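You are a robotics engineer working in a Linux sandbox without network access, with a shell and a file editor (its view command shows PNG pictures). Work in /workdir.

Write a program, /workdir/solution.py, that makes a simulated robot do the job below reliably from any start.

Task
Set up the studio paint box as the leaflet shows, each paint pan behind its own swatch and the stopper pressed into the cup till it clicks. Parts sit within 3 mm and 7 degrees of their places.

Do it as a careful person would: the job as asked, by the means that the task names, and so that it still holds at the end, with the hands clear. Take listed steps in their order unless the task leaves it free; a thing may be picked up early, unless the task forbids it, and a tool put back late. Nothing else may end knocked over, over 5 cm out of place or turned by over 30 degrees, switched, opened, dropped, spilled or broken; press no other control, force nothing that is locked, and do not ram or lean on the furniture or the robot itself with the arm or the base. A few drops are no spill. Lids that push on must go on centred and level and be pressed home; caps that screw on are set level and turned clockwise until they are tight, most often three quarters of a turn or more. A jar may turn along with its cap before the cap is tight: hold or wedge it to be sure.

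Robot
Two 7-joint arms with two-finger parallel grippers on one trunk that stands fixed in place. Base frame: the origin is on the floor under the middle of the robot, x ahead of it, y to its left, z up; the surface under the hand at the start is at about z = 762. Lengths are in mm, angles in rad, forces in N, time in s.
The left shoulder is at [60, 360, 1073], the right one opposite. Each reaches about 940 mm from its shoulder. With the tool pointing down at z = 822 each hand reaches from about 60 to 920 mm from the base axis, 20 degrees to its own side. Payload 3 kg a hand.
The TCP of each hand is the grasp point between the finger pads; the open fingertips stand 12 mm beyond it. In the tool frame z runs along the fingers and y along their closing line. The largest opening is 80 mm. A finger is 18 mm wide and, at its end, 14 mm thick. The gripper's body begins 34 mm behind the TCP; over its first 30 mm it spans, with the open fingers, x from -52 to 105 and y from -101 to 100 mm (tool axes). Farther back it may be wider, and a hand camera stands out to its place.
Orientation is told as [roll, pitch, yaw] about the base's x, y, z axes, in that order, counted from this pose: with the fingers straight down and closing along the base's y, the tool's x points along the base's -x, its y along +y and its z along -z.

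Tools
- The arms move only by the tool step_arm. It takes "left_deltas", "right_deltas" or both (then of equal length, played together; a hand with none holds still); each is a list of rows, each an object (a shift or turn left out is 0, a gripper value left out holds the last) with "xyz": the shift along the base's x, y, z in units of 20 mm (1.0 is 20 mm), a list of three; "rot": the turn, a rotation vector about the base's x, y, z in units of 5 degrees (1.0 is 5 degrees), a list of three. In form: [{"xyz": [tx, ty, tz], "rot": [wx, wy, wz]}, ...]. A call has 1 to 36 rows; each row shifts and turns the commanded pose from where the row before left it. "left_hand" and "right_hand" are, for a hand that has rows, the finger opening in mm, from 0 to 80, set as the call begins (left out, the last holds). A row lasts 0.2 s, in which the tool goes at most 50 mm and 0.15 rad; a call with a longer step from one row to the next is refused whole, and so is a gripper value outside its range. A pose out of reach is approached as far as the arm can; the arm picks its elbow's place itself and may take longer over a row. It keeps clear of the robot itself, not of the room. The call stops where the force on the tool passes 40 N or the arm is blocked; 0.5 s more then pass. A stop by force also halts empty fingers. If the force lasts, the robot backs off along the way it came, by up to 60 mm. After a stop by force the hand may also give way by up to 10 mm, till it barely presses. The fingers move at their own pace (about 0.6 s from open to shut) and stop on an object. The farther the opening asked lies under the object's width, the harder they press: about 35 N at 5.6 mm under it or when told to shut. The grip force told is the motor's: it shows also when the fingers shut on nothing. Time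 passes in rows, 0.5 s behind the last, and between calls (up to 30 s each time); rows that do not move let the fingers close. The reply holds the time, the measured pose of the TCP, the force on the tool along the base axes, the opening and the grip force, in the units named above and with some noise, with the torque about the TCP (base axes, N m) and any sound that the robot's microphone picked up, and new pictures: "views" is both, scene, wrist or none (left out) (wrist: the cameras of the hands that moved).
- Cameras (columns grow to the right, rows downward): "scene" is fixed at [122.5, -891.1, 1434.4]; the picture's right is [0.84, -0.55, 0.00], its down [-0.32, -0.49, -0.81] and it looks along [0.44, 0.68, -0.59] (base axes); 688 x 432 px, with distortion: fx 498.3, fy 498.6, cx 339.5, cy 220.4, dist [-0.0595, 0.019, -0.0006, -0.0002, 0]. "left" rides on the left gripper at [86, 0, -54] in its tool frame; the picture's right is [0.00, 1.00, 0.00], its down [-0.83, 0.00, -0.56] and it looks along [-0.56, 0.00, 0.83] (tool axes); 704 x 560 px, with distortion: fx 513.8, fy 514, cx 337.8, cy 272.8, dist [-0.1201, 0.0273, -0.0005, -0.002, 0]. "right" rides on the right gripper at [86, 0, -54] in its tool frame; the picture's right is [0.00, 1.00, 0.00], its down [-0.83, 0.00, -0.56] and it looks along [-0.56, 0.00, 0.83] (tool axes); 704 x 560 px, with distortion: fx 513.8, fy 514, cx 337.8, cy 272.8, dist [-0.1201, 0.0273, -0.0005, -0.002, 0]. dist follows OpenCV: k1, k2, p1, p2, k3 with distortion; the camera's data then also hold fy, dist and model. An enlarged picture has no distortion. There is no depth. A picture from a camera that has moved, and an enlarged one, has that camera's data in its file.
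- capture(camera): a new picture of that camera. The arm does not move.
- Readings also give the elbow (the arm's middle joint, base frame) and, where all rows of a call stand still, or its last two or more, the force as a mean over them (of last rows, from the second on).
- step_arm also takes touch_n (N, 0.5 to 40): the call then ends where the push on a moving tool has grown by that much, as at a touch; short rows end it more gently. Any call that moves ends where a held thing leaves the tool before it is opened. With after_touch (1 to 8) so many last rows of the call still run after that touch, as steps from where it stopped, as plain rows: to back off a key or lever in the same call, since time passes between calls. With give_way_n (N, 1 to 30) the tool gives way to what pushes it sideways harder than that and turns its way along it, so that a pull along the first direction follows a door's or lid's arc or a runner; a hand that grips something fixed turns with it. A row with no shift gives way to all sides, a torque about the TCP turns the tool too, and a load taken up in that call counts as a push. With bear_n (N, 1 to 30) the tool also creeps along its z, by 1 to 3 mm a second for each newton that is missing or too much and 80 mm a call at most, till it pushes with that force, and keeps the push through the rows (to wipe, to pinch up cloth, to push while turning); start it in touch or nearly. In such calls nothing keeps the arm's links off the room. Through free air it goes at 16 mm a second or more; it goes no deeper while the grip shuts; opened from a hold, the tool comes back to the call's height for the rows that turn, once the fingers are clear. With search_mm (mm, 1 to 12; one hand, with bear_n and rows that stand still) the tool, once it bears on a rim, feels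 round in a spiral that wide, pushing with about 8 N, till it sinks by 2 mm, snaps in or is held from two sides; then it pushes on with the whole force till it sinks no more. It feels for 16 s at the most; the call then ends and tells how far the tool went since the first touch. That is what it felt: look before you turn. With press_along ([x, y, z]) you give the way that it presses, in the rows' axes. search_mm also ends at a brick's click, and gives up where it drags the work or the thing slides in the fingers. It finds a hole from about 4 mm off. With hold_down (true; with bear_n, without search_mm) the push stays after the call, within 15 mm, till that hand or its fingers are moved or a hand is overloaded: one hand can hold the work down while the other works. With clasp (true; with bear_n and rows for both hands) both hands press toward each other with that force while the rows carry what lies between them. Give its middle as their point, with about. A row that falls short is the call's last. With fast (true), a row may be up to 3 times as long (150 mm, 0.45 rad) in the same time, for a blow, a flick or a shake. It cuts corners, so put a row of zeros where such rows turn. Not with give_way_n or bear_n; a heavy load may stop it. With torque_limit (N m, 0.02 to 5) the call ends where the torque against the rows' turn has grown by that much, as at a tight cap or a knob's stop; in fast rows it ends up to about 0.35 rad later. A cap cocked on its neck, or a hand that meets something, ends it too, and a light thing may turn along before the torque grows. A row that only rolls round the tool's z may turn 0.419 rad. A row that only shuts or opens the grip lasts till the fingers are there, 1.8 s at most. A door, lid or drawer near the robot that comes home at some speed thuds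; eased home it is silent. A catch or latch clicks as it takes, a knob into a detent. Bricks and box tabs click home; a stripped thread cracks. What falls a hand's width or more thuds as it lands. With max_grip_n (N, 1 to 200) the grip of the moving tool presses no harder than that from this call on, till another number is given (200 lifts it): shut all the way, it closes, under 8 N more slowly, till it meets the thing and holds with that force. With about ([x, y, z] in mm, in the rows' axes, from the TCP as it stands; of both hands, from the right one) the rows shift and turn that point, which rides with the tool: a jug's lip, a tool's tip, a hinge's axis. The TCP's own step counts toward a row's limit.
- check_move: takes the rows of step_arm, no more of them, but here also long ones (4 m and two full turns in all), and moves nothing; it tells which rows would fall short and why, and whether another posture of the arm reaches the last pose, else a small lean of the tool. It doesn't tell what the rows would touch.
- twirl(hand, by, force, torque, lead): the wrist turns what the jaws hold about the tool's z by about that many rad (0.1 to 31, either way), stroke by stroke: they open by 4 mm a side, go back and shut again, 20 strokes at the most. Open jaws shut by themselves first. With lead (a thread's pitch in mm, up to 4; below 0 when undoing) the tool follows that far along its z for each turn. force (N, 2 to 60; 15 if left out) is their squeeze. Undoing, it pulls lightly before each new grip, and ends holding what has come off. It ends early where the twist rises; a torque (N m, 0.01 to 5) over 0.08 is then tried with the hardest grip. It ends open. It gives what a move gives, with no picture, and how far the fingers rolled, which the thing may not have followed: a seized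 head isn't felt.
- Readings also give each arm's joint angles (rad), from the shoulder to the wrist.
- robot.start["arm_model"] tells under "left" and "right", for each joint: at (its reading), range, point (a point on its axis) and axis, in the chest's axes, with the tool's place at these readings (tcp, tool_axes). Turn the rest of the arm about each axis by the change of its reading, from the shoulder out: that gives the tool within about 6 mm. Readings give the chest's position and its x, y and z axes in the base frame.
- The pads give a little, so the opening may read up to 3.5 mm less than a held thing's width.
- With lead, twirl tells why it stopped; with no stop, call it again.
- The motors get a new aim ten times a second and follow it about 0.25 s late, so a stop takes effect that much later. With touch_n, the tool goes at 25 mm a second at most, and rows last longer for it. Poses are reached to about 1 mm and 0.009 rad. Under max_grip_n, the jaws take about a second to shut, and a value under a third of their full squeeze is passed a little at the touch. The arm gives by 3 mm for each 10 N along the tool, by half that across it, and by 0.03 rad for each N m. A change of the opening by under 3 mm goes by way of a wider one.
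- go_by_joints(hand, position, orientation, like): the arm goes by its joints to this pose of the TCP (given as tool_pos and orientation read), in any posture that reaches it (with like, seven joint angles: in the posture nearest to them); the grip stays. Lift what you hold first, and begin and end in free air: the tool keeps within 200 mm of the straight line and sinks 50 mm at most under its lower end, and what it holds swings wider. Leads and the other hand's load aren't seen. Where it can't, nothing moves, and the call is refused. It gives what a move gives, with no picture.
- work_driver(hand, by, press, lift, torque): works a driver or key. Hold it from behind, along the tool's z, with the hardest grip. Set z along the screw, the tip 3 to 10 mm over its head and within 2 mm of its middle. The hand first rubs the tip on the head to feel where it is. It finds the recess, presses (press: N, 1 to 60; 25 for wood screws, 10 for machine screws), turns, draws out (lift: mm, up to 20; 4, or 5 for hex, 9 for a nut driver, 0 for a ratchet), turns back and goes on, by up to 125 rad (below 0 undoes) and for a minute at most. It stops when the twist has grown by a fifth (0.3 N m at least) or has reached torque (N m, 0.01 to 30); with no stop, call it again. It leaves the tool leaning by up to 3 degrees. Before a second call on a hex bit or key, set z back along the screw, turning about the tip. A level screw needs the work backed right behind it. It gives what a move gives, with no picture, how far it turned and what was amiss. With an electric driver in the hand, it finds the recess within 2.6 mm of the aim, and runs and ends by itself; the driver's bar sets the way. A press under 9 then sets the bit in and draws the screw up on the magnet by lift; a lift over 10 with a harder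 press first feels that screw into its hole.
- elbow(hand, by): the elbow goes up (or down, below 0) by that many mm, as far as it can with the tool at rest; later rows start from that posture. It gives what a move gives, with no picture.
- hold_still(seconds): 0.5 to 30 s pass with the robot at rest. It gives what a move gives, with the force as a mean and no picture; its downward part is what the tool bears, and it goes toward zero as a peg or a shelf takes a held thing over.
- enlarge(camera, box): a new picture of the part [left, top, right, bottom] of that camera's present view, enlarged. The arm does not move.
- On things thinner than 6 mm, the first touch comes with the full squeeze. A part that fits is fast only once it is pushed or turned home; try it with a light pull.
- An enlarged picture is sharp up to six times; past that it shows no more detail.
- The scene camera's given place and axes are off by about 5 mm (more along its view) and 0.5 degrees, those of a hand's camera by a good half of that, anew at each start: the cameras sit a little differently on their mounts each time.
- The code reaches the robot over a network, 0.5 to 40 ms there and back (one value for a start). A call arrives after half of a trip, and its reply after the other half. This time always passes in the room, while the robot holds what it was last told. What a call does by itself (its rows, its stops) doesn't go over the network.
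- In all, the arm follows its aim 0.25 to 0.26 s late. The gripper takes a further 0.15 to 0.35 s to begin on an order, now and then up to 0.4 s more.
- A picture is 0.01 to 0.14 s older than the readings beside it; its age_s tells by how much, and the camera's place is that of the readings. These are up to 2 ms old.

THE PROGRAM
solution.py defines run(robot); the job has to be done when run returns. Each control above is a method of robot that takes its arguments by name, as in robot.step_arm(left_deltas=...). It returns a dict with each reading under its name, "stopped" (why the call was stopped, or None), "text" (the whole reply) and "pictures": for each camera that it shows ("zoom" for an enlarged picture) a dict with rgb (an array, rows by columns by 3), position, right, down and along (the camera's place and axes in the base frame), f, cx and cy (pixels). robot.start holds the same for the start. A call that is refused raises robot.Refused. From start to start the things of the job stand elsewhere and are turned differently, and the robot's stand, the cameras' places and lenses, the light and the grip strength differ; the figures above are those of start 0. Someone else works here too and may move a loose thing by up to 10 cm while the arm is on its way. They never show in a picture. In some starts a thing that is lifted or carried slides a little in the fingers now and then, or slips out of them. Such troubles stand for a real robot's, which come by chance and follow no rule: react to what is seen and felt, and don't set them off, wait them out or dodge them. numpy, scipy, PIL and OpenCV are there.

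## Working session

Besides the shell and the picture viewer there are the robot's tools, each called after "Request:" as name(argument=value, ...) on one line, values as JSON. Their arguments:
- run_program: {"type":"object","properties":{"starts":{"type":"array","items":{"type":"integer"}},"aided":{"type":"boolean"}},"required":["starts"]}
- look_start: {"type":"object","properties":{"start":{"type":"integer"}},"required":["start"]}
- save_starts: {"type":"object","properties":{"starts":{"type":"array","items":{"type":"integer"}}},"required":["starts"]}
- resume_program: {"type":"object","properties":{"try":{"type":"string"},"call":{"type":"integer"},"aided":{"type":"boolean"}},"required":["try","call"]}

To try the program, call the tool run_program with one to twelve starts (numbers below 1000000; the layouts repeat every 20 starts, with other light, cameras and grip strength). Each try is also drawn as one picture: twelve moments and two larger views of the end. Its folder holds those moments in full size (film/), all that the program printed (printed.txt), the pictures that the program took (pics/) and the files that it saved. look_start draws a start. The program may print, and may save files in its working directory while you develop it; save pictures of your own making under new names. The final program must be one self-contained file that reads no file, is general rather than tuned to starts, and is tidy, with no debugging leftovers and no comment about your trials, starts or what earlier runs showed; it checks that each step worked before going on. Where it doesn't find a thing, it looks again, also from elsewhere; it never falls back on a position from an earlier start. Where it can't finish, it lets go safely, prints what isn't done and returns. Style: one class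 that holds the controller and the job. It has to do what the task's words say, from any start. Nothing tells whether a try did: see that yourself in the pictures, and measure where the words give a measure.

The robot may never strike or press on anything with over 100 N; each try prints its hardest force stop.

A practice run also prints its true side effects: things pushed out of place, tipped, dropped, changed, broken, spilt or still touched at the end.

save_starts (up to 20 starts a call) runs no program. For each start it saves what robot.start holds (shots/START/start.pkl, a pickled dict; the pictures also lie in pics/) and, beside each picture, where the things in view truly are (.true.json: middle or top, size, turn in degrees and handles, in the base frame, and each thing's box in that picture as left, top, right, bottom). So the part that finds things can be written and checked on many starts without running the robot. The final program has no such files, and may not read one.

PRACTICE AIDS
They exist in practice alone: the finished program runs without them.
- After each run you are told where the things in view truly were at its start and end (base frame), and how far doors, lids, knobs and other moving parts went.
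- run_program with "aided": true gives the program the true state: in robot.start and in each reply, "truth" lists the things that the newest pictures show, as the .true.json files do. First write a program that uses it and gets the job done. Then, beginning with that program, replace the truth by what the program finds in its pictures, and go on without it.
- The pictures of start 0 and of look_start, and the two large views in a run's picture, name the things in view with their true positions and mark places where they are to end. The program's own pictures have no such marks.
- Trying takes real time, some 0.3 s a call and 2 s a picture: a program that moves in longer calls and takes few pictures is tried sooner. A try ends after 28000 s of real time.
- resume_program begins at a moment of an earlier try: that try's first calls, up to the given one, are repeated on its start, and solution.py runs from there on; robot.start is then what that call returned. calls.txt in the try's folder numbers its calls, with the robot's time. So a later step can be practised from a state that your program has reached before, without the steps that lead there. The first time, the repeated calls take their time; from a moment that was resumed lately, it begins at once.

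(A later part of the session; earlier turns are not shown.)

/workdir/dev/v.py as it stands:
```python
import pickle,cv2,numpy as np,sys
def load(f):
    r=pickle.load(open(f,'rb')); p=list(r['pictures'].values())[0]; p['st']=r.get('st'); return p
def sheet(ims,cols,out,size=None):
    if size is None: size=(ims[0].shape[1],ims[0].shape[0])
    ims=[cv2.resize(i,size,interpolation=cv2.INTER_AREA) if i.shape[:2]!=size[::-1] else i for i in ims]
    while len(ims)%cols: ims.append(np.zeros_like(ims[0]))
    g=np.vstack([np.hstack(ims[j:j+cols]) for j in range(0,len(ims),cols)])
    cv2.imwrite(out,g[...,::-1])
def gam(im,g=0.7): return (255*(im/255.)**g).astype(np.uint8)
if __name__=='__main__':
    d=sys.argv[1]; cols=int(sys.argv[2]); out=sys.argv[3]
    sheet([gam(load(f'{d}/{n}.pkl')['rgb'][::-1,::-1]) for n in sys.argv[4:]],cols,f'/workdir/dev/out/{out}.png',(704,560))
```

```bash
cd /workdir; sed -n 1,330p src/job.py
```

```text
# ---------------------------------------------------------------- the job

REACH = 706             # longest stretch from shoulder to wrist that is planned with
LOOK_BACK = 50          # how far the hand stands back from a grip to look at the part
CARRY = 28              # height of a carried part over the box
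HOVER = 14              # height of a part over its seat while it is measured in the fingers
LOOKOUTS = [(-270, 20), (300, 20), (0, -130), (-260, -120), (290, -120), (-270, 150), (330, 150),
            (0, 40), (-420, 20), (450, 20)]     # places round the box at which parts are looked for
SPOTS = list(product(range(-200, 201, 50), (-140, -190)))       # places in front of the box to set a part down


class Mishap(Exception):
    """A step did not go as planned."""


class PaintBoxJob:
    def __init__(self, robot):
        self.robot = robot
        self.parts = parts_in_order()
        self.pans = self.parts[:len(POCKETS)]
        self.box = self.leaflet = None
        self.table = 762.0
        self.load = None        # the part in the fingers
        self.reply = robot.start
        self.arms = [self.describe_arm("right", -1), self.describe_arm("left", 1)]

    def run(self):
        try:
            self.get_ready()
            for _ in range(3):
                for part in self.parts:
                    self.bring_home(part)
                if self.inspect():
                    break
        except (Mishap, self.robot.Refused) as trouble:
            print("Cannot go on:", trouble)
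        self.stand_back()
        undone = [part.name for part in self.parts if not part.home]
        print("Not done: " + ", ".join(undone) if undone else "The paint box is set up.")

    # ------------------------------------------------------------ readings and motion

    def describe_arm(self, name, side):
        start = self.robot.start
        shot = start["pictures"][name]
        shoulder = np.add(start["chest position"], start["arm_model"][name]["point"][1])
        return Record(name=name, side=side, shoulder=shoulder, lens=camera_of(shot), parked=False, white=None,
                      bias=shot["position"] - (self.reading(name) @ MOUNT)[:3, 3], drift=np.zeros(6), fix=pose())

    def reading(self, name):
        roll, pitch, yaw = np.degrees(self.reply[name + "_orientation"])
        return pose(self.reply[name + "_tool_pos"], yaw, pitch, roll) @ DOWN

    @property
    def tool(self):
        """The working hand's pose, as its camera's place tells it."""
        return advanced(self.reading(self.arm.name), self.arm.drift)

    @property
    def opening(self):
        return self.reply[self.arm.name + "_gripper_width"]

    def step(self, rows, opening=None, **options):
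        """Play rows with the working hand and keep track of its load. Tells whether the call was stopped."""
        options[self.arm.name + "_deltas"] = rows
        if opening is not None:
            options[self.arm.name + "_hand"] = float(opening)
        self.reply = self.robot.step_arm(**options)
        part = self.load
        if part:
            part.pose = self.tool @ part.hold
            if self.opening < part.width - 5:
                self.load = None
                self.lose(part, "slipped out of the fingers")
        return self.reply["stopped"] is not None

    def set_fingers(self, opening):
        self.step([{"xyz": [0, 0, 0]}] * 3, opening)

    def bearing(self, arm, point):
        return np.degrees(np.arctan2(point[1] - arm.shoulder[1], point[0] - arm.shoulder[0]))

    def coordinates(self, arm, tool):
        """A tool pose as place, lean and yaw, and how far that yaw is from the middle of the wrist's range."""
        upright = tool @ DOWN
        lean = np.cross((0, 0, 1), upright[:3, 2])
        lean *= np.radians(angle((0, 0, 1), upright[:3, 2])) / max(norm(lean), 1e-9)
        middle = self.bearing(arm, tool[:3, 3]) - 45 * arm.side
        twist = (heading(nudge(np.r_[0, 0, 0, -lean]) @ upright) - middle + 180) % 360 - 180
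        return np.r_[tool[:3, 3], lean, middle + twist], twist

    def strain(self, arm, tool):
        """How awkward a pose is for an arm; infinite where it is out of reach."""
        coordinates, twist = self.coordinates(arm, tool)
        axis = tool[:3, 2]
        flange = tool[:3, 3] - 207 * axis - arm.shoulder
        outward = flange - (flange @ axis) * axis
        stretch = norm(flange - 88 * outward / norm(outward))
        if not 280 < stretch < REACH or abs(twist) > 140 or tool[0, 3] < 300:
            return np.inf
        return 2 * (stretch / REACH) ** 6 + 2 * (twist / 140) ** 2 + 6 * norm(coordinates[3:6])

    def path(self, way, stride):
        """Poses from the present one along some waypoints, at most a stride apart."""
        stops = [self.coordinates(self.arm, tool)[0] for tool in [self.tool, *way]]
        poses = []
        for a, b in zip(stops, stops[1:]):
            turn = norm(b[3:6] - a[3:6]) + np.radians(abs(b[6] - a[6]))
            for c in np.linspace(a, b, int(max(norm(b[:3] - a[:3]) / stride, turn / 0.14)) + 2)[1:]:
                poses.append(advanced(pose(c[:3], c[6]) @ DOWN, np.r_[0, 0, 0, c[3:6]]))
        return poses

    def move(self, *way, stride=40, rest=1, opening=None, **options):
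        """Go along waypoints. Tells whether something stopped the hand."""
        poses = [self.tool] + self.path(way, stride)
        steps = [gap(a, b) for a, b in zip(poses, poses[1:])] + [np.zeros(6)] * rest
        rows = [{"xyz": (s[:3] / 20).tolist(), "rot": (np.degrees(s[3:]) / 5).tolist()} for s in steps]
        return any(self.step(rows[k:k + 36], opening, **options) for k in range(0, len(rows), 36))

    def feel(self, goal, stride=1.5):
        """Go slowly to a pose, or until something is touched."""
        return self.move(goal, stride=stride, rest=0, touch_n=7)

    def settle(self, goal, within):
        for _ in range(4):
            error = gap(self.tool, goal)
            if norm(error[:2]) < within and abs(error[2]) < 2 * within and norm(error[3:]) < 0.012:
                return
            self.move(goal, stride=15, rest=0)
        if distance(self.tool, goal) > 3:
            raise Mishap("the hand does not come to its place")

    def hand_solids(self, opening):
        return PALM + fingers(round(opening))

    def surroundings(self, but=None):
        """Solids of the box and of the parts whose places are known."""
        solids = [] if self.box is None else moved(BOX.solids, self.box)
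        for part in self.parts:
            if part.pose is not None and part is not but:
                solids += moved(part.shape.solids, part.pose)
        return solids

    def obstacles(self, but, floor):
        """The surroundings, the leaflet with room to spare and all that lies under a floor."""
        solids = self.surroundings(but) + [block((0, 1300), (-1000, 800), (floor - 100, floor))]
        if self.leaflet is not None:
            for shift in ((-3, -3, 0), (3, -3, 0)):
                solids += moved(LEAFLET.solids, self.leaflet @ pose(shift))
        return solids

    def travel(self, goal, opening=None):
        """Go to a pose in free air: straight if that is clear, else higher up or nearer the robot."""
        body = self.hand_solids(max(self.opening, opening or 0))
        if self.load:
            body = body + moved(self.load.shape.solids, self.load.hold)
        around = self.obstacles(self.load, self.table + 25)
        ends = (self.tool, goal)
        top = max(end[2, 3] for end in ends)
        ways = [[goal]]
        for back, rise in sorted(product((0, 40, 80, 140), (0, 15, 40, 80, 140)), key=sum):
            a, b = (raised(end, top + rise - end[2, 3]) for end in ends)
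            ways.append([a, *[pose((-back, 0, 0)) @ end for end in (a, b) if back], b, goal])
        for way in ways:
            poses = [tool for tool in self.path(way, 12) if min(distance(tool, end) for end in ends) > 6]
            if all(apart(moved(body, tool), around, 2) for tool in poses):
                if self.move(*way, stride=30 if self.load else 45, rest=2, opening=opening):
                    raise Mishap("the hand was stopped on its way")
                return
        raise Mishap("there is no clear way")

    def park(self):
        self.travel(pose((400, 500 * self.arm.side, 1000)) @ DOWN)
        self.arm.parked = True

    def use(self, arm):
        """Work with one arm, the other standing aside."""
        for self.arm in self.arms:
            if self.arm is not arm and not self.arm.parked:
                self.park()
        self.arm, arm.parked = arm, False

    # ------------------------------------------------------------ looking

    def picture(self, of=None):
        """A view from the working hand, enlarged on some points if they are given."""
        arm = self.arm
        if of is None:
            shot = self.robot.capture(camera=arm.name)["pictures"][arm.name]
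        else:
            size = np.array(arm.lens.rgb.shape[1::-1])
            uv = project(arm.lens, of, self.tool @ MOUNT @ arm.fix).clip(0, size)
            half = size * np.clip((np.ptp(uv, axis=0) / size).max() * 0.75, 0.1, 0.5)
            middle = ((uv.min(0) + uv.max(0)) / 2).clip(half, size - half)
            window = np.r_[middle - half, middle + half].astype(int).tolist()
            shot = self.robot.enlarge(camera=arm.name, box=window)["pictures"]["zoom"]
        view = camera_of(shot)
        view.mounted = pose(-arm.bias) @ view.eye
        view.eye = view.mounted @ arm.fix
        arm.drift = gap(self.reading(arm.name), view.mounted @ inv(MOUNT))
        view.fingers = moved(fingers(round(self.opening)), self.tool)
        return view

    def viewpoint(self, arm, target, depth, turn, lean, roll=0):
        """The tool pose whose camera faces a target, its line of sight leaning from the vertical."""
        yaw = self.bearing(arm, target) - turn * arm.side
        eye = pose(yaw=yaw, pitch=CAMERA_TILT - lean) @ DOWN @ MOUNT @ pose(yaw=roll)
        eye[:3, 3] = target - depth * eye[:3, 2]
        return eye @ inv(MOUNT)

    def can_stand(self, arm, tool, around):
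        return self.strain(arm, tool) < np.inf and apart(moved(self.hand_solids(80), tool), around, 15)

    def aim(self, target, depth, turn=0, leans=(15, 25, 35, 45), arms=None):
        """Point a camera at a target. Tells whether one can be."""
        around = self.obstacles(None, self.table + 50)
        arms = arms or sorted(self.arms, key=lambda arm: norm(target - arm.shoulder) - 120 * (arm is self.arm))
        for arm, lean in product(arms, leans):
            tool = self.viewpoint(arm, target, depth, turn, lean)
            if self.can_stand(arm, tool, around):
                self.use(arm)
                self.travel(tool, None if self.load else 80)
                return True
        return False

    def see_box(self, view):
        """Measure the box by its labels. Tells whether the picture shows it."""
        others = [s for part in self.parts if part.pose is not None and not (part.home and self.box is None)
                  for s in moved(part.shape.solids, part.pose)]
        fits = [] if self.box is None else [refine(BOX, self.box, view, others)]
        if not fits or fits[0].score < 0.7:
            guesses = sightings(BOX, view, self.table + BOX_HEIGHT, 3)
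            fits = [fit for fit in (refine(BOX, guess, view, others) for guess in guesses) if fit.share > 0.4]
        fit = max(fits, key=lambda fit: fit.score, default=None)
        if fit is None or fit.score < 0.6:
            return False
        self.put_box(fit.pose)
        return True

    def put_box(self, T):
        if self.box is not None:
            for part in self.parts:
                if part.home:
                    part.pose = T @ inv(self.box) @ part.pose
        self.box = T

    def find_box(self, arms=None):
        places = [(x, y, self.table) for y in (-200, 50, -450) for x in (630, 450, 800)]
        for target in places if self.box is None else [self.box[:3, 3], *places]:
            if self.aim(np.array(target), 430, leans=(30, 40), arms=arms) and self.see_box(self.picture()):
                return
        raise Mishap("the box is not to be seen")

    def find_leaflet(self):
        places = np.array(list(product(range(-200, 201, 5), range(90, 300, 4), [0.0])))
        for u, depth in ((70, 480), (0, 520), (140, 440), (-70, 520)):
            target = apply(self.box, (u, 150, 40))
            turn = self.bearing(self.arm, target) * self.arm.side
            if self.aim(target, depth, turn, (55, 65), [self.arm]):
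                view = self.picture()
                ground = apply(pose((*self.box[:2, 3], self.table), -90), places + (u, 0, 0))
                guess = brightest_outline(LEAFLET, view, ground, range(-102, -77, 2))
                fit = refine(LEAFLET, guess, view, self.surroundings(), (6, 4, 2, 1.5))
                if fit.score > 0.5:
                    self.leaflet = fit.pose
                    return
        raise Mishap("the leaflet is not to be seen")

    def calibration_poses(self):
        """Some views of the labels from directions that differ as much as the arm allows."""
        around = self.obstacles(None, self.table + 70)
        tools = [self.viewpoint(self.arm, apply(self.box, (u, -45, 0)), *settings) for u in (-85, 0)
                 for settings in product((180, 270), (0, -50, 45, 90), (20, 38, 55), (0, -35, 35))]
        tools = [tool for tool in tools
                 if angle(tool[:3, 2], (0, 0, -1)) < 30 and self.can_stand(self.arm, tool, around)]
        chosen = tools[:1]
        while len(chosen) < min(7, len(tools)):
            chosen.append(max(tools, key=lambda tool: min(
                norm(gap(tool, other) / (350, 350, 350, 1, 1, 1)) for other in chosen)))
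        return sorted(chosen, key=lambda tool: -self.arm.side * self.coordinates(self.arm, tool)[1])

    def calibrate(self):
        """Find how the working hand's camera sits on its mount, and what it takes for white."""
        for _ in range(3):
            views, edges = [], []
            for tool in self.calibration_poses():
                self.travel(tool, 80)
                view = self.picture()
                if self.see_box(view):
                    views.append(view)
                    edges.append(find_edges(BOX, self.box, view, (), 0.7))
            if len(views) >= 4:
                def residual(x):
                    return np.concatenate([misfit(found, self.box @ nudge(x[:6]), view, view.mounted @ nudge(x[6:]))
                                           for found, view in zip(edges, views)])
                weight, x = np.concatenate([found.weight for found in edges]), np.zeros(12)
                for soft in (3, 1, 0.5):
                    x = solve(residual, weight, (10, 10, 10, 0.1, 0.1, 0.1, 3, 3, 3, 0.006, 0.006, 0.006), soft, x)
                if np.percentile(abs(residual(x))[weight > 0.5], 90) < 0.7:
                    self.arm.fix = nudge(x[6:])
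                    self.put_box(self.box @ nudge(x[:6]))
                    return self.read_swatches(views)
            self.find_box([self.arm])
        raise Mishap("the camera cannot be calibrated")

    def read_swatches(self, views):
        """Give each pan the tint of its swatch, taken against the paper on both sides of it."""
        whites = []
        for pan, (u, v) in zip(self.pans, SWATCHES):
            swatch = apply(self.box, circle(3, 0.4, (u, v)))
            paper = apply(self.box, [(u + side, v + along, 0.4) for side in (-14.2, 14.2) for along in (-6, -4, -2)])
            colours = []
            for view in views:
                view.eye = view.mounted @ self.arm.fix
                if (in_sight(view, project(view, swatch)).all()
                        and not hidden(swatch, view.eye[:3, 3], view.fingers, 3).any()):
                    colours.append((colour_at(view, swatch), colour_at(view, paper)))
            if colours:
                pan.tint = np.median([colour / white for colour, white in colours], 0)
                whites += [white for _, white in colours]
        self.arm.white = np.median(whites, 0)

    def unlikeness(self, part, colour):
        return colour_gap(colour, self.arm.white * part.tint)

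    def has_its_colour(self, part, view, T):
        """Whether what a close view shows at a pose is coloured like the part, and not like another pan."""
```

```bash
cd /workdir; sed -n 330,630p src/job.py
```

```text
        """Whether what a close view shows at a pose is coloured like the part, and not like another pan."""
        colour = colour_at(view, apply(T, part.shape.face))
        if not any(part is pan for pan in self.pans):
            return self.unlikeness(part, colour) < 0.45
        colour = colour / np.maximum(colour_at(view, apply(T, PAN_RIM)), 1) * self.arm.white
        return part is min(self.pans, key=lambda pan: self.unlikeness(pan, colour))

    def measure(self, part, guess):
        """Look closely at where a part should be. Tells whether it is there."""
        view = self.picture(apply(guess, corners(part.shape.solids)))
        fit = refine(part.shape, guess, view, self.surroundings(part))
        if fit.score < 0.6 or fit.share < 0.25 or not self.has_its_colour(part, view, fit.pose):
            return False
        part.pose = fit.pose
        return True

    def measure_in_fingers(self, part):
        """See how the part sits in the fingers, for it may have slid."""
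        view = self.picture(apply(part.pose, corners(part.shape.solids)))
        others, fits = self.surroundings(part), []
        for x, z, pitch in product((0, -5, 5), (0, 4), (0, -12, 12)):
            slid = pose((x, 0, 8 + z), pitch=pitch) @ pose((0, 0, -8))
            fits.append(refine(part.shape, self.tool @ slid @ part.hold, view, others))
            if fits[-1].score > 0.8:
                break
        fit = max(fits, key=lambda fit: fit.score)
        if fit.score < 0.45:
            raise Mishap(f"the {part.name} does not sit in the fingers as it should")
        part.hold, part.pose = inv(self.tool) @ fit.pose, fit.pose

    def scan(self):
        """Find, in the present view, the parts whose places are not known."""
        view, others = self.picture(), self.surroundings()
        guesses, leads = {}, []

        def vacant(T):
            return all(other.pose is None or distance(other.pose, T) > 15 for other in self.parts)

        for part in (part for part in self.parts if part.pose is None):
            shape = part.shape
            if id(shape.outline) not in guesses:
                guesses[id(shape.outline)] = [T for height in (7, BOX_HEIGHT) for T in sightings(
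                    shape, view, self.table + height - corners(shape.solids)[:, 2].min(), 24)]
            for T in filter(vacant, guesses[id(shape.outline)]):
                unlike = self.unlikeness(part, colour_at(view, apply(T, shape.face)))
                fit = refine(shape, T, view, others) if unlike < 0.4 else None
                if fit and fit.score > 0.6 and fit.share > 0.45:
                    leads.append((unlike - fit.score, part, fit.pose))
        tried = []
        for _, part, T in sorted(leads, key=lambda lead: lead[0]):
            earlier = [place for other, place in tried if other is part]
            if part.pose is None and vacant(T) and len(earlier) < 2 and all(distance(T, e) > 10 for e in earlier):
                tried.append((part, T))
                self.measure(part, T)

    def search(self, parts, near=None):
        """Look from place after place until the given parts are found."""
        for turn in (0, 50):
            targets = [apply(self.box, (u, v, -15)) for u, v in LOOKOUTS]
            if near is not None:
                targets = [np.r_[near[:2], self.table + 10], *sorted(targets, key=lambda target: norm(target - near))]
            for target in targets:
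                if all(part.pose is not None for part in parts):
                    return
                if self.aim(target, 300, turn):
                    self.scan()

    def lose(self, part, how):
        part.last_seen, part.pose, part.home = part.pose[:3, 3], None, False
        raise Mishap(f"the {part.name} {how}")

    # ------------------------------------------------------------ planning

    def holds(self, part, T, floor, slack=0, only=None):
        """For each arm and grip, the easiest clear way to have the fingers round a part that lies at T."""
        around = self.obstacles(part, floor)
        found = []
        for arm, grip in only or product(self.arms, part.shape.grips):
            options = [(self.strain(arm, T @ turn @ grip.pose) + (6 - play) / 2, turn, min(grip.width + 2 * play, 80))
                       for turn in part.shape.turns for play in (6, 4, 2.5)]
            for cost, turn, opening in sorted((o for o in options if o[0] < np.inf), key=lambda o: o[0]):
                tool, body = T @ turn @ grip.pose, self.hand_solids(opening)
                if all(apart(moved(body, raised(tool, slack) @ pose((0, 0, -by))), around, 0.7)
                       for by in (0, 15, 30, LOOK_BACK)):
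                    found.append(Record(arm=arm, grip=grip, turn=turn, tool=tool, opening=opening,
                                        cost=cost + grip.cost))
                    break
        return sorted(found, key=lambda hold: hold.cost)

    def carries(self, part, holds, T, floor, slack=0):
        """The ways to have the part at T with the same arm and grip as one of some holds, easiest first."""
        ends = self.holds(part, T, floor, slack, [(hold.arm, hold.grip) for hold in holds]) if holds else []
        found = [Record(pick=hold, put=end, cost=hold.cost + end.cost, spot=None)
                 for hold in holds for end in ends if end.arm is hold.arm and end.grip is hold.grip]
        return sorted(found, key=lambda carry: carry.cost)

    def free_spots(self, part):
        around = self.surroundings(part)
        height = self.table - corners(part.shape.solids)[:, 2].min()
        for (u, v), yaw in product(SPOTS, (0, 60, -60)):
            spot = pose((*apply(self.box, (u, v, 0))[:2], height), heading(self.box @ part.seat) + yaw)
            if apart(moved(part.shape.solids, spot), around, 20):
                yield spot

    def plan(self, part, aside=False):
        """How to move a part: to its seat if one grip does it, else to a spot where it is gripped anew."""
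        level = pose(part.pose[:3, 3], heading(part.pose))
        lying = level if angle(part.pose[:3, 2], (0, 0, 1)) < 3 else part.pose
        lowest = apply(lying, corners(part.shape.solids))[:, 2].min()
        picks = self.holds(part, lying, min(lowest, self.table + 10) - 1)
        seat, slack = self.box @ part.seat, 3 if part.shape is BRUSH else 0.5
        plans = [] if aside else self.carries(part, picks, seat, self.table, slack)
        if picks and (not plans or plans[0].cost > 12):
            puts = self.holds(part, seat, self.table, slack)[:4]
            for spot in self.free_spots(part):
                first = self.carries(part, picks[:4], spot, self.table - 1)
                second = first and self.carries(part, puts, spot, self.table - 1)
                if second:
                    first[0].spot = spot
                    first[0].cost += second[0].cost + distance(spot, lying) / 200 + distance(spot, seat) / 200
                    plans.append(first[0])
        return min(plans, key=lambda plan: plan.cost, default=None)

    # ------------------------------------------------------------ handling

    def grasp(self, part, aside):
        """Plan a part's move, look at it closely and take it. Gives the plan."""
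        plan = self.plan(part, aside)
        for _ in range(3):
            if plan is None:
                return None
            self.use(plan.pick.arm)
            self.travel(backed(plan.pick.tool, LOOK_BACK), 80)
            if not self.measure(part, part.pose):
                self.lose(part, "is not where it was")
            plan = self.plan(part, aside)
            if plan and plan.pick.arm is self.arm and norm(gap(self.tool, plan.pick.tool)[3:]) < 0.3:
                break
        else:
            raise Mishap(f"no grip on the {part.name} can be settled on")
        pick = plan.pick
        top = apply(inv(pick.tool) @ part.pose, corners(part.shape.solids))[:, 2].min()
        over = backed(pick.tool, FINGERTIP - top + 6)
        self.move(backed(pick.tool, LOOK_BACK - 10), over, stride=20, opening=pick.opening)
        self.settle(over, 0.8)
        self.feel(pick.tool, 2)
        if distance(self.tool, pick.tool) > 3.5:
            self.lose(part, "cannot be reached round")
        self.set_fingers(0)
        if not -4 < self.opening - pick.grip.width < 2:
            self.set_fingers(pick.opening)
            self.lose(part, "is not between the fingers")
        part.hold, part.width, part.home, self.load = inv(pick.grip.pose), self.opening, False, part
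        part.pose = self.tool @ part.hold
        return plan

    def aloft(self, part, T, least=0):
        """The tool pose that holds the part at carrying height over T."""
        lowest = apply(T, corners(part.shape.solids))[:, 2].min()
        return raised(T, max(self.box[2, 3] + CARRY - lowest, least)) @ inv(part.hold)

    def lift(self, part):
        if self.move(raised(self.tool, 10), self.aloft(part, part.pose, 20), stride=10, rest=0):
            raise Mishap(f"the {part.name} does not come up")

    def check_box(self, part, turn):
        """With the part on its way, measure the box from over the labels nearest its seat."""
        tool = self.aloft(part, self.box @ part.seat @ turn, 20)
        u, v, _ = apply(inv(self.box), tool[:3, 3])
        shift = self.box[:3, :3] @ (np.clip(u, -116, 25) - u, np.clip(v, -46, 0) - v, 0)
        self.travel(pose(shift) @ tool)
        if not self.see_box(self.picture()):
            self.find_box([self.arm])

    def lower(self, part, T):
        """Bring the part over T and down by touch. Gives how far over T it has stopped."""
        def tool(height):
            return T @ pose((0, 0, 0)) @ inv(part.hold) if height == 0 else raised(T @ inv(part.hold), height)

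        self.travel(self.aloft(part, T, HOVER + 6))
        self.feel(tool(HOVER), 5)
        self.measure_in_fingers(part)
        self.move(tool(POCKET_DEPTH + 3), stride=10, rest=0)
        self.settle(tool(POCKET_DEPTH + 3), 0.5)
        self.feel(tool(-3))
        return part.pose[2, 3] - T[2, 3]

    def press(self, part):
        """Push the stopper down till it clicks."""
        self.step([{"xyz": [0, 0, 0]}] * 15, bear_n=30)
        return "click" in self.reply["text"]

    def let_go(self, opening):
        self.load = None
        self.set_fingers(opening)
        self.move(backed(self.tool, 20), backed(self.tool, LOOK_BACK), stride=10, rest=2)

    def sits_right(self, part):
        """Whether a part, as last measured, is in its seat."""
        errors = [gap(self.box @ part.seat @ turn, part.pose) for turn in part.shape.turns]
        return norm(errors[0][:3]) < 2.2 and min(norm(error[3:]) for error in errors) < np.radians(9)

    def transfer(self, part, aside=False):
        """Move a part once. Tells whether there was a way to."""
        plan = self.grasp(part, aside)
        if plan is None:
            return False
        self.lift(part)
        if plan.spot is not None:
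            self.lower(part, plan.spot @ plan.put.turn)
        else:
            for _ in range(3):
                self.check_box(part, plan.put.turn)
                if self.lower(part, self.box @ part.seat @ plan.put.turn) < (7 if part.shape is STOPPER else 4):
                    break
                self.lift(part)
            else:
                raise Mishap(f"the {part.name} does not go into its seat")
            if part.shape is STOPPER:
                self.press(part)
        self.let_go(min(plan.put.opening, part.width + 9))
        if not self.measure(part, part.pose):
            self.lose(part, "is not where it was let go")
        part.home = self.sits_right(part)
        return True

    def make_safe(self):
        """Set down what the hand holds and draw the hand back."""
        part = self.load
        if part:
            self.lift(part)
            holds = [hold for spot in self.free_spots(part) for hold in self.holds(
                part, spot, self.table - 5, only=[(self.arm, Record(pose=inv(part.hold), width=part.width, cost=0))])]
            if holds:
                hold = min(holds, key=lambda hold: hold.cost + distance(hold.tool, self.tool) / 100)
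                self.travel(self.aloft(part, hold.tool @ part.hold))
            self.feel(raised(self.tool, self.table - 3 - apply(part.pose, corners(part.shape.solids))[:, 2].min()), 2)
            self.let_go(min(part.width + 9, 80))
        lowest = apply(self.tool, corners(self.hand_solids(self.opening)))[:, 2].min()
        if lowest < self.table + 75:
            self.move(raised(self.tool, self.table + 75 - lowest), stride=15)

    def bring_home(self, part):
        for _ in range(8):
            if part.home:
                return
            try:
                self.make_safe()
                if part.pose is None:
                    self.search([part], part.last_seen)
                if part.pose is None:
                    break
                if not self.transfer(part):
                    others = [other for other in self.parts
                              if other is not part and other.pose is not None and not other.home]
                    others.sort(key=lambda other: distance(other.pose, part.pose))
                    if not any(self.transfer(other, aside=True) for other in others[:2]):
                        self.lose(part, "cannot be gripped where it lies")
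            except Mishap as trouble:
                print("Trying again:", trouble)
        if not part.home:
            raise Mishap(f"the {part.name} cannot be put in its place")

    # ------------------------------------------------------------ before and after

    def get_ready(self):
        self.find_box([self.arms[0]])
        self.table = self.box[2, 3] - BOX_HEIGHT
        self.find_leaflet()
        for arm in self.arms:
            self.use(arm)
            self.calibrate()
            self.table = self.box[2, 3] - BOX_HEIGHT
        self.search(self.parts)

    def inspect(self):
        """Look at every part once more. Tells whether all are in their seats."""
        self.aim(apply(self.box, (0, 0, 0)), 290)
        if not self.see_box(self.picture()):
            self.find_box()
        for part in self.parts:
            if not self.measure(part, self.box @ part.seat):
                part.last_seen, part.pose = part.pose[:3, 3], None
            part.home = part.pose is not None and self.sits_right(part)
        return all(part.home for part in self.parts)

    def stand_back(self):
        for action in (self.make_safe, self.park):
            try:
                action()
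            except (Mishap, self.robot.Refused) as trouble:
                print("While standing back:", trouble)


def run(robot):
    PaintBoxJob(robot).run()
```

```bash
cd /workdir; cat dev/dbg.py dev/lib.py dev/sh.py; ls runs runs/006_start0 runs/006_start0/pics | head -80
```

```text
# ================= development wrapper =================
import time, pickle, traceback
np.set_printoptions(suppress=True, linewidth=200, precision=1)
_refine = refine
NAMES = {id(v): k for k, v in dict(BOX=BOX, LEAFLET=LEAFLET, PAN=PAN, WHITE_PAN=WHITE_PAN, DISH=DISH, CUP=CUP, STOPPER=STOPPER, BRUSH=BRUSH).items()}
def P(T): return '(%.1f %.1f %.1f y%.1f t%.1f)' % (*T[:3, 3], heading(T), angle(T[:3, 2], (0, 0, 1)))
def refine(shape, guess, view, *a, **k):
    f = _refine(shape, guess, view, *a, **k)
    if hasattr(view, 'log'): view.log.append((NAMES[id(shape)], guess, f.pose, f.score, f.share))
    return f
class Counter:
    def __init__(s, robot): s._r = robot; s.n = 0; s.start = robot.start; s.Refused = robot.Refused
    def __getattr__(s, k):
        f = getattr(s._r, k)
        def g(**kw):
            s.n += 1
            return f(**kw)
        return g
class Dev(PaintBoxJob):
    def __init__(s, robot):
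        s.views = []; s.t0 = time.time(); super().__init__(Counter(robot))
    def say(s, *a): print('[%d t%.0f r%.0f]' % (s.robot.n, s.reply['time'], time.time() - s.t0), *a)
    def step(s, rows, opening=None, **o):
        try: return super().step(rows, opening, **o)
        finally:
            r = s.reply; extra = {k: v for k, v in r.items() if 'sound' in k or 'heard' in k or 'microphone' in k}
            if (r['stopped'] and 'as much as was asked' not in r['stopped']) or extra or 'bear_n' in o:
                s.say('   step:', r['stopped'], extra, P(s.tool @ DOWN), r[s.arm.name + '_contact_force'], s.opening)
                if 'bear_n' in o: print('\n'.join(l[:300] for l in r['text'].split('\n') if not l.startswith(('left_', 'right_', 'chest', 'truth'))))
    def picture(s, of=None):
        v = super().picture(of); v.log = []; s.last = v
        s.views.append(dict(n=s.robot.n, arm=s.arm.name, zoom=of is not None, eye=v.eye, mounted=v.mounted, tool=s.tool, opening=s.opening, log=v.log, box=s.box, drift=s.arm.drift, white=s.arm.white,
                            parts={p.name: p.pose for p in s.parts}))
        return v
    def best(s):
        l = max(s.last.log, key=lambda l: l[3], default=None)
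        return 'none' if l is None else 'fit %s s%.2f v%.2f n%d moved %s' % (P(l[2]), l[3], l[4], len(s.last.log), gap(l[1], l[2])[:3])
    def see_box(s, v):
        b = s.box; ok = super().see_box(v); s.say('  box', s.arm.name, ok, s.best()); return ok
    def find_leaflet(s):
        try: super().find_leaflet()
        finally: s.say('leaflet', s.best())
    def calibrate(s):
        super().calibrate(); s.say('calibrated', s.arm.name, s.arm.fix[:3, 3].round(2).tolist(), gap(pose(), s.arm.fix)[3:] * 1e3, 'bias', s.arm.bias, P(s.box), 'white', s.arm.white, 'tints', [None if p.tint is None else (p.tint * 100).astype(int).tolist() for p in s.pans])
    def has_its_colour(s, part, view, T):
        ok = super().has_its_colour(part, view, T); c = colour_at(view, apply(T, part.shape.face))
        if 'pan' in part.name:
            rim = colour_at(view, apply(T, PAN_RIM)); g = sorted((round(float(s.unlikeness(p, c / rim * s.arm.white)), 2), p.name[:-4]) for p in s.pans)[:2]
        else: rim = ''; g = round(float(s.unlikeness(part, c)), 2)
        s.col = (c.astype(int), rim if isinstance(rim, str) else rim.astype(int), g); return ok
    def measure(s, part, guess):
        s.col = (); ok = super().measure(part, guess); s.say('  measure', part.name, ok, s.best(), *s.col); return ok
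    def measure_in_fingers(s, part):
        h = part.hold
        try: super().measure_in_fingers(part)
        finally: s.say('  in fingers', s.best(), 'slid', apply(part.hold @ inv(h), (0, 0, 8)) - (0, 0, 8), np.degrees(gap(h, part.hold)[3:]), 'w', s.opening)
    def scan(s):
        s.say('scan', s.arm.name, P(s.tool @ DOWN)); super().scan(); s.say('  missing', [p.name for p in s.parts if p.pose is None])
    def plan(s, part, aside=False):
        t = time.time(); p = super().plan(part, aside)
        s.say('  plan', part.name, None if p is None else '%s w%d open %d/%d cost %.1f pick %s put %s %s' % (p.pick.arm.name, p.pick.grip.width, p.pick.opening, p.put.opening, p.cost, P(p.pick.tool @ DOWN), P(p.put.tool @ DOWN), 'RELAY' if p.spot is not None else ''), '%.1fs' % (time.time() - t)); return p
    def lower(s, part, T):
        r = super().lower(part, T); s.say('  lowered', part.name, 'short %.1f' % r, gap(T, part.pose)[:2], s.reply['stopped'] is not None, s.reply[s.arm.name + '_contact_force']); return r
    def settle(s, goal, within):
        n = s.robot.n; super().settle(goal, within); e = gap(s.tool, goal)
        if s.robot.n - n > 3: s.say('  settle', s.robot.n - n, e[:3], np.degrees(e[3:]))
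    def sits_right(s, part):
        ok = super().sits_right(part); s.say('  SEAT', part.name, ok, apply(inv(s.box), part.pose[:3, 3]) - part.seat[:3, 3]); return ok
    def bring_home(s, part):
        if not part.home: s.say('==', part.name)
        if STOP == part.name: raise Mishap('dev stop')
        super().bring_home(part)
def run(robot):
    job = Dev(robot)
    try: job.run()
    except Exception: traceback.print_exc(); print(traceback.format_exc())
    job.say('end'); pickle.dump(job.views, open('views.pkl', 'wb'))
import sys,time,json,pickle,glob; sys.path.insert(0,'/workdir/dev')
exec(''.join(open(f'/workdir/src/{n}.py').read() for n in ('geo','vis','shapes','job')))
from v import load,sheet,gam
np.set_printoptions(suppress=True,linewidth=200,precision=2)
def rundir(r): return glob.glob(f'/workdir/runs/{int(r):03d}_*')[0]
_V={}
def metas(r):
    if r not in _V: _V[r]={m['n']:m for m in pickle.load(open(rundir(r)+'/views.pkl','rb'))}
    return _V[r]
def getview(r,n):
    m=metas(r)[n]; f=glob.glob(f'{rundir(r)}/pics/{n:03d}_*.png')[0]
    j=json.load(open(f[:-3]+'json')); j['rgb']=cv2.imread(f)[...,::-1].copy()
    v=camera_of(j); v.raw=j['rgb']; v.eye=m['eye']; v.mounted=m['mounted']; v.fingers=moved(fingers(round(m['opening'])),m['tool']); v.m=m; return v
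def around(v,but=None):
    m=v.m; S=[] if m['box'] is None else moved(BOX.solids,m['box'])
    for p in parts_in_order():
        if m['parts'][p.name] is not None and p.name!=but: S+=moved(p.shape.solids,m['parts'][p.name])
    return S
def draw(view,items,g=.7,title=''):
    im=np.ascontiguousarray(gam(view.raw,g)[::-1,::-1]); H,W=im.shape[:2]
    for it in items:
        shape,T=it[:2]
        P,_,c,_=model_edges(shape,T,view,[])
        if len(P)==0: continue
        uv=[W-1,H-1]-project(view,apply(T,P))
        for (u,v),k in zip(uv,c): cv2.circle(im,(int(round(u*16)),int(round(v*16))),12,(255,0,0) if k<=0 else (255,255,0),-1,cv2.LINE_AA,4)
        if len(it)>2: cv2.putText(im,it[2],(max(0,int(uv[:,0].min())),max(12,int(uv[:,1].min())-2)),0,.45,(0,255,255),1,cv2.LINE_AA)
    cv2.putText(im,title,(5,H-8),0,.6,(0,255,0),2,cv2.LINE_AA)
    return im
def Pz(T): return '(%.1f %.1f %.1f y%.1f t%.1f)' % (*T[:3, 3], heading(T), angle(T[:3, 2], (0, 0, 1)))
# sh.py cols run:n[:k] ...   k = index of logged fit, 'a' all over .5, '-' none; default best
from lib import *
ims=[]
for a in sys.argv[2:]:
    r,n,*k=a.split(':'); v=getview(r,int(n)); L=v.m['log']
    L=[] if k==['-'] or not L else [l for l in L if l[3]>.5] if k==['a'] else [L[int(k[0])]] if k else [max(L,key=lambda l:l[3])]
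    ims.append(draw(v,[(globals()[l[0]],l[2],'%s %.2f'%(l[0][:3],l[3])) for l in L],title=a))
sheet(ims,int(sys.argv[1]),'/workdir/dev/out/a.png',(704,560))
runs:
002_start0
003_start0
005_start0
006_start0

runs/006_start0:
calls.txt
film
film.png
pics
printed.txt
solution.py
views.pkl

runs/006_start0/pics:
000_left.json
000_left.png
000_right.json
000_right.png
000_scene.json
000_scene.png
003_right.json
003_right.png
006_right.json
006_right.png
009_right.json
009_right.png
011_right.json
011_right.png
014_right.json
014_right.png
016_right.json
016_right.png
019_right.json
019_right.png
021_right.json
021_right.png
024_right.json
024_right.png
028_left.json
028_left.png
031_left.json
031_left.png
033_left.json
033_left.png
036_left.json
036_left.png
038_left.json
038_left.png
041_left.json
041_left.png
043_left.json
043_left.png
046_left.json
046_left.png
047_zoom.json
047_zoom.png
049_zoom.json
049_zoom.png
050_zoom.json
050_zoom.png
051_zoom.json
051_zoom.png
052_zoom.json
052_zoom.png
053_zoom.json
053_zoom.png
054_zoom.json
054_zoom.png
055_zoom.json
055_zoom.png
059_right.json
059_right.png
060_zoom.json
060_zoom.png
062_zoom.json
062_zoom.png
063_zoom.json
063_zoom.png
```

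```bash
cd /workdir; cut -c1-240 runs/006_start0/printed.txt; sed -n 1,70p runs/006_start0/calls.txt | cut -c1-160
```

```text
[3 t4 r7]   box right True fit (517.7 -187.1 785.5 y-86.8 t0.8) s0.97 v1.00 n3 moved [-0.5  0.3 -2. ]
[5 t8 r16] leaflet fit (669.7 -281.4 761.0 y-89.6 t0.2) s1.00 v0.67 n1 moved [-2.   0.7  1. ]
[7 t15 r24]   box right True fit (519.5 -184.8 785.5 y-86.7 t0.9) s0.99 v0.98 n1 moved [ 1.8  2.3 -0. ]
[9 t18 r29]   box right True fit (518.9 -184.8 784.7 y-86.9 t0.8) s0.87 v1.00 n1 moved [-0.6 -0.  -0.8]
[11 t20 r34]   box right True fit (518.9 -185.7 785.2 y-86.7 t0.8) s0.99 v1.00 n1 moved [ 0.  -0.9  0.5]
[13 t23 r39]   box right True fit (520.0 -185.7 785.6 y-86.8 t0.9) s0.99 v0.89 n1 moved [ 1.1 -0.   0.4]
[15 t26 r44]   box right True fit (519.8 -186.9 784.8 y-86.9 t1.3) s0.98 v1.00 n1 moved [-0.3 -1.2 -0.8]
[17 t29 r49]   box right True fit (520.6 -187.1 785.5 y-86.7 t1.3) s0.98 v0.94 n1 moved [ 0.9 -0.2  0.7]
[19 t33 r55]   box right True fit (521.4 -186.9 785.8 y-86.9 t1.6) s0.99 v1.00 n1 moved [0.8 0.2 0.3]
[19 t33 r55] calibrated right [0.0, -0.94, 0.85] [-7.  -0.9  6.2] bias [-1.2  1.   1.5] (520.1 -186.2 784.7 y-87.1 t1.2) white [165.2 161.2 141.2] tints [[100, 89, 20], [100, 59, 19], [89, 23, 22], [99, 47, 75], [50, 27, 79], [19, 31, 92], 
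[22 t43 r69]   box left True fit (520.7 -187.3 785.6 y-87.2 t1.6) s0.64 v1.00 n4 moved [0.5 0.3 0.9]
[24 t47 r76]   box left True fit (520.1 -187.7 784.8 y-87.1 t1.5) s0.69 v1.00 n4 moved [-0.6 -0.4 -0.8]
[26 t52 r81]   box left True fit (519.5 -186.6 784.1 y-87.1 t0.9) s0.89 v0.92 n1 moved [-0.6  1.  -0.7]
[28 t54 r88]   box left True fit (519.1 -186.3 784.3 y-87.1 t1.3) s0.71 v0.96 n1 moved [-0.4  0.4  0.2]
[30 t58 r94]   box left True fit (519.0 -185.4 785.2 y-87.2 t1.1) s0.67 v1.00 n4 moved [0.5 0.7 0.5]
[32 t62 r99]   box left True fit (519.3 -185.4 783.7 y-87.1 t0.9) s0.98 v0.81 n1 moved [ 0.3  0.1 -1.5]
[34 t64 r104]   box left True fit (520.4 -184.5 784.4 y-87.0 t1.2) s0.72 v1.00 n1 moved [1.1 0.8 0.6]
[34 t64 r104] calibrated left [0.35, -0.46, -0.7] [-2.2  4.  -0.5] bias [-0.2 -0.5  0.2] (520.2 -185.9 784.9 y-87.0 t1.2) white [150.1 143.8 123.8] tints [[102, 91, 13], [101, 57, 12], [89, 18, 16], [100, 47, 75], [49, 25, 79], [17, 30, 92]
[35 t70 r110] scan left (515.1 92.6 980.8 y-30.8 t19.2)
[37 t70 r141]   measure white pan True fit (575.8 174.4 769.5 y1.4 t1.0) s0.86 v1.00 n1 moved [-0.3 -1.4  1.1] [167 161 146] [157 152 135] [(0.03, 'white'), (0.45, 'beige')]
[38 t70 r143]   measure pink pan True fit (511.8 176.8 765.2 y174.5 t8.8) s0.95 v1.00 n1 moved [0.5 0.1 1.8] [149  71  92] [144 138 124] [(0.06, 'pink'), (0.48, 'white')]
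[39 t70 r145]   measure teal pan True fit (510.9 2.4 769.2 y126.1 t0.5) s1.00 v1.00 n1 moved [-0.1  2.4  5.6] [14 72 69] [106 102  89] [(0.09, 'teal'), (0.74, 'blue')]
[40 t70 r147]   measure black pan True fit (492.3 125.9 768.6 y12.5 t2.3) s1.00 v1.00 n1 moved [ 0.6  0.1 -0.8] [38 36 34] [133 128 114] [(0.17, 'black'), (0.45, 'white')]
[41 t70 r149]   measure red pan True fit (575.8 11.8 769.9 y0.1 t0.5) s1.00 v1.00 n1 moved [ 0.4  0.1 -1.1] [99 21 14] [106 101  87] [(0.05, 'red'), (0.59, 'brown')]
[42 t70 r151]   measure orange pan True fit (509.9 64.3 767.9 y-2.0 t3.8) s0.82 v1.00 n1 moved [-0.9  1.6  2.2] [120  63  16] [112 107  94] [(0.16, 'orange'), (0.42, 'yellow')]
[43 t70 r153]   measure beige pan True fit (575.6 65.9 770.2 y4.1 t0.4) s1.00 v1.00 n1 moved [ 0.2  0.  -0.6] [69 54 26] [75 71 60] [(0.07, 'beige'), (0.35, 'brown')]
[44 t70 r154]   measure blue pan True fit (575.7 120.0 769.7 y177.1 t0.2) s0.99 v1.00 n1 moved [-0.1  0.1 -0.1] [22 32 78] [104 100  87] [(0.13, 'blue'), (0.68, 'purple')]
[44 t70 r154]   missing ['yellow pan', 'purple pan', 'green pan', 'brown pan', 'dish', 'cup', 'stopper', 'brush']
[46 t92 r159] scan right (542.6 -482.1 980.6 y-14.2 t19.2)
[48 t92 r194]   measure green pan True fit (509.3 -500.3 770.0 y-1.1 t0.4) s1.00 v1.00 n1 moved [-0.3  1.   1.8] [33 79 26] [126 125 113] [(0.04, 'green'), (0.68, 'beige')]
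[49 t92 r195]   measure purple pan True fit (509.3 -554.3 770.2 y175.0 t0.6) s1.00 v1.00 n1 moved [-0.7  1.   2.8] [ 79  43 109] [154 153 139] [(0.08, 'purple'), (0.49, 'pink')]
[50 t92 r197]   measure dish True fit (681.3 -549.5 766.4 y55.3 t7.8) s0.88 v1.00 n1 moved [-0.1  0.2  0.3] [141 141 129]  0.04
[51 t92 r199]   measure stopper True fit (602.3 -551.4 769.3 y0.0 t0.6) s0.98 v0.64 n1 moved [ 0.5 -0.2 -0.6] [27 56 48]  0.04
[52 t92 r201]   measure yellow pan True fit (509.5 -446.2 769.9 y2.9 t0.3) s1.00 v1.00 n1 moved [-0.2 -0.   1.4] [160 139  26] [152 152 137] [(0.18, 'yellow'), (0.31, 'orange')]
[53 t92 r203]   measure cup True fit (602.6 -483.4 769.8 y-0.0 t0.3) s0.93 v1.00 n1 moved [-0.8  0.3  1.1] [92 91 81]  0.08
[54 t92 r205]   measure brown pan True fit (509.5 -392.0 769.8 y175.9 t0.2) s1.00 v1.00 n1 moved [ 0.  -0.2  1.1] [80 51 36] [149 148 135] [(0.23, 'brown'), (0.28, 'beige')]
[54 t92 r205]   missing ['brush']
[55 t113 r208] scan right (376.7 -200.4 979.6 y26.9 t19.1)
[56 t113 r214]   missing ['brush']
[57 t120 r219] scan right (379.9 57.0 975.4 y52.5 t19.4)
[58 t120 r226]   missing ['brush']
[59 t128 r233] scan right (401.3 -474.8 976.0 y-18.7 t19.3)
[60 t128 r239]   missing ['brush']
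[61 t135 r245] scan right (615.1 60.5 980.4 y36.8 t9.2)
[63 t135 r256]   measure brush True fit (635.1 87.9 782.5 y-89.4 t1.8) s0.96 v0.97 n1 moved [-0.2 -0.2  1.3] [35 44 64]  0.04
[63 t135 r256]   missing []
[63 t135 r256] == yellow pan
[63 t135 r257]   plan yellow pan right w38 open 50/50 cost 0.7 pick (509.5 -446.2 791.6 y92.9 t0.0) put (531.9 -69.1 798.8 y93.0 t1.2)  0.4s
[65 t144 r263]   measure yellow pan True fit (508.8 -446.2 769.9 y3.0 t0.8) s1.00 v1.00 n1 moved [-0.6 -0.   0.1] [130 113  28] [135 135 123] [(0.37, 'yellow'), (0.39, 'orange')]
[65 t144 r264]   plan yellow pan right w38 open 50/50 cost 0.7 pick (508.8 -446.2 791.6 y93.0 t0.0) put (531.9 -69.1 798.8 y93.0 t1.2)  0.3s
[72 t155 r282]   box right True fit (520.0 -186.4 784.8 y-87.2 t1.2) s1.00 v0.46 n1 moved [-0.2 -0.5 -0. ]
[75 t158 r288]   in fingers fit (531.2 -70.0 790.9 y2.2 t1.3) s0.96 v0.83 n1 moved [-0.3 -0.3  0.6] slid [ 0.3  0.4 -0.6] [ 0.  -0.1  0.4] w 37.0
[79 t163 r296]   lowered yellow pan short 0.2 [0.5 0. ] True [-0.3, -0.2, -0.3]
[82 t167 r302]   measure yellow pan True fit (532.6 -69.8 777.6 y2.8 t1.3) s0.99 v0.80 n1 moved [-0.3 -0.2  0.1] [97 83 10] [106 104  89] [(0.05, 'yellow'), (0.31, 'orange')]
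[82 t167 r302]   SEAT yellow pan True [0.1 0.2 0.3]
[82 t167 r302] == orange pan
[82 t167 r302]   plan orange pan right w38 open 50/50 cost 1.1 pick (509.9 65.8 789.5 y88.0 t3.8) put (533.5 -100.7 798.9 y92.8 t1.2)  0.9s
[84 t169 r307]   measure orange pan True fit (508.9 65.8 769.9 y-2.1 t0.6) s1.00 v1.00 n1 moved [-1.   1.4  2. ] [93 50 11] [87 85 72] [(0.13, 'orange'), (0.4, 'yellow')]
[84 t169 r308]   plan orange pan right w38 open 50/50 cost 0.7 pick (508.9 65.8 791.6 y87.9 t0.0) put (533.5 -100.7 798.9 y92.8 t1.2)  0.9s
[90 t180 r326]   box right True fit (519.8 -186.2 784.9 y-87.1 t1.1) s1.00 v0.54 n1 moved [-0.2  0.2  0. ]
[93 t183 r333]   in fingers fit (534.2 -99.2 792.1 y2.9 t0.7) s0.99 v0.84 n3 moved [-0.7  3.3  0.8] slid [-0.5  0.4 -1.1] [-0.6 -0.3  0.2] w 37.1
[97 t188 r341]   lowered orange pan short 0.5 [0.7 0.5] True [-0.6, 0.0, -0.3]
[100 t191 r348]   measure orange pan True fit (534.1 -100.2 777.7 y3.0 t1.3) s1.00 v0.80 n1 moved [-0.3 -0.2  0. ] [85 45  8] [96 94 82] [(0.06, 'orange'), (0.37, 'yellow')]
[100 t191 r348]   SEAT orange pan True [-0.2  0.5  0.5]
[100 t191 r348] == red pan
[100 t191 r348]   plan red pan right w38 open 50/50 cost 0.8 pick (575.8 11.8 791.6 y90.1 t0.0) put (534.8 -131.4 798.9 y92.9 t1.1)  0.7s
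[102 t194 r352]   measure red pan True fit (574.9 12.2 770.8 y-0.1 t0.8) s1.00 v1.00 n1 moved [-0.9  0.4  0.9] [82 21 16] [84 82 70] [(0.17, 'red'), (0.5, 'brown')]
[102 t194 r353]   plan red pan right w38 open 50/50 cost 0.7 pick (574.9 12.2 792.5 y89.9 t0.0) put (534.8 -131.4 798.9 y92.9 t1.1)  0.7s
[108 t203 r370]   box right True fit (519.7 -186.3 784.8 y-87.1 t1.1) s0.99 v0.60 n1 moved [-0.1 -0.1 -0. ]
[111 t206 r377]   in fingers fit (534.7 -133.0 789.5 y2.9 t1.5) s0.98 v0.85 n1 moved [-0.3 -1.1 -1. ] slid [1.2 0.4 1. ] [ 0.1 -0.5  0.1] w 36.8
[116 t210 r384]   settle 4 [ 0.5 -0.8 -0.1] [-0.   0.1  0.2]
[117 t213 r390]   lowered red pan short 0.9 [ 0.7 -0.3] True [0.0, -0.9, 0.0]
[120 t216 r396]   measure red pan True fit (535.8 -131.4 777.9 y2.7 t1.3) s1.00 v0.80 n1 moved [ 0.   0.4 -0.2] [92 22 16] [116 113  99] [(0.11, 'red'), (0.52, 'brown')]
[120 t216 r396]   SEAT red pan True [-0.   0.7  0.7]
[120 t216 r396] == pink pan
Cannot go on: dev stop
Not done: pink pan, purple pan, blue pan, teal pan, green pan, beige pan, brown pan, black pan, white pan, dish, cup, stopper, brush
[121 t220 r400] end
1 2.7 s step_arm
2 4.2 s step_arm
3 4.3 s capture
4 8.3 s step_arm
5 8.3 s capture
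6 14.7 s step_arm
7 14.8 s capture
8 17.9 s step_arm
9 17.9 s capture
10 20.4 s step_arm
11 20.5 s capture
12 23.2 s step_arm
13 23.3 s capture
14 26.2 s step_arm
15 26.2 s capture
16 29.0 s step_arm
17 29.0 s capture
18 32.8 s step_arm
19 32.8 s capture
20 38.8 s step_arm
21 43.1 s step_arm
22 43.1 s capture
23 47.4 s step_arm
24 47.4 s capture
25 51.7 s step_arm
26 51.7 s capture
27 54.5 s step_arm
28 54.5 s capture
29 57.5 s step_arm
30 57.5 s capture
31 61.6 s step_arm
32 61.6 s capture
33 64.4 s step_arm
34 64.4 s capture
35 70.5 s step_arm
36 70.5 s capture
37 85.9 s enlarge
38 86.1 s enlarge
39 86.2 s enlarge
40 86.4 s enlarge
41 86.5 s enlarge
42 86.7 s enlarge
43 86.8 s enlarge
44 87.0 s enlarge
45 90.1 s step_arm
46 92.1 s step_arm
47 92.1 s capture
48 109.0 s enlarge
49 109.2 s enlarge
50 109.3 s enlarge
51 109.5 s enlarge
52 109.7 s enlarge
53 109.9 s enlarge
54 110.1 s enlarge
55 112.8 s step_arm
56 112.9 s capture
57 119.7 s step_arm
58 119.8 s capture
59 127.6 s step_arm
60 127.7 s capture
61 135.2 s step_arm
62 135.2 s capture
63 139.7 s enlarge
64 143.7 s step_arm
65 143.7 s enlarge
66 145.5 s step_arm
67 146.2 s step_arm
68 148.2 s step_arm
69 150.0 s step_arm
70 151.7 s step_arm
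```

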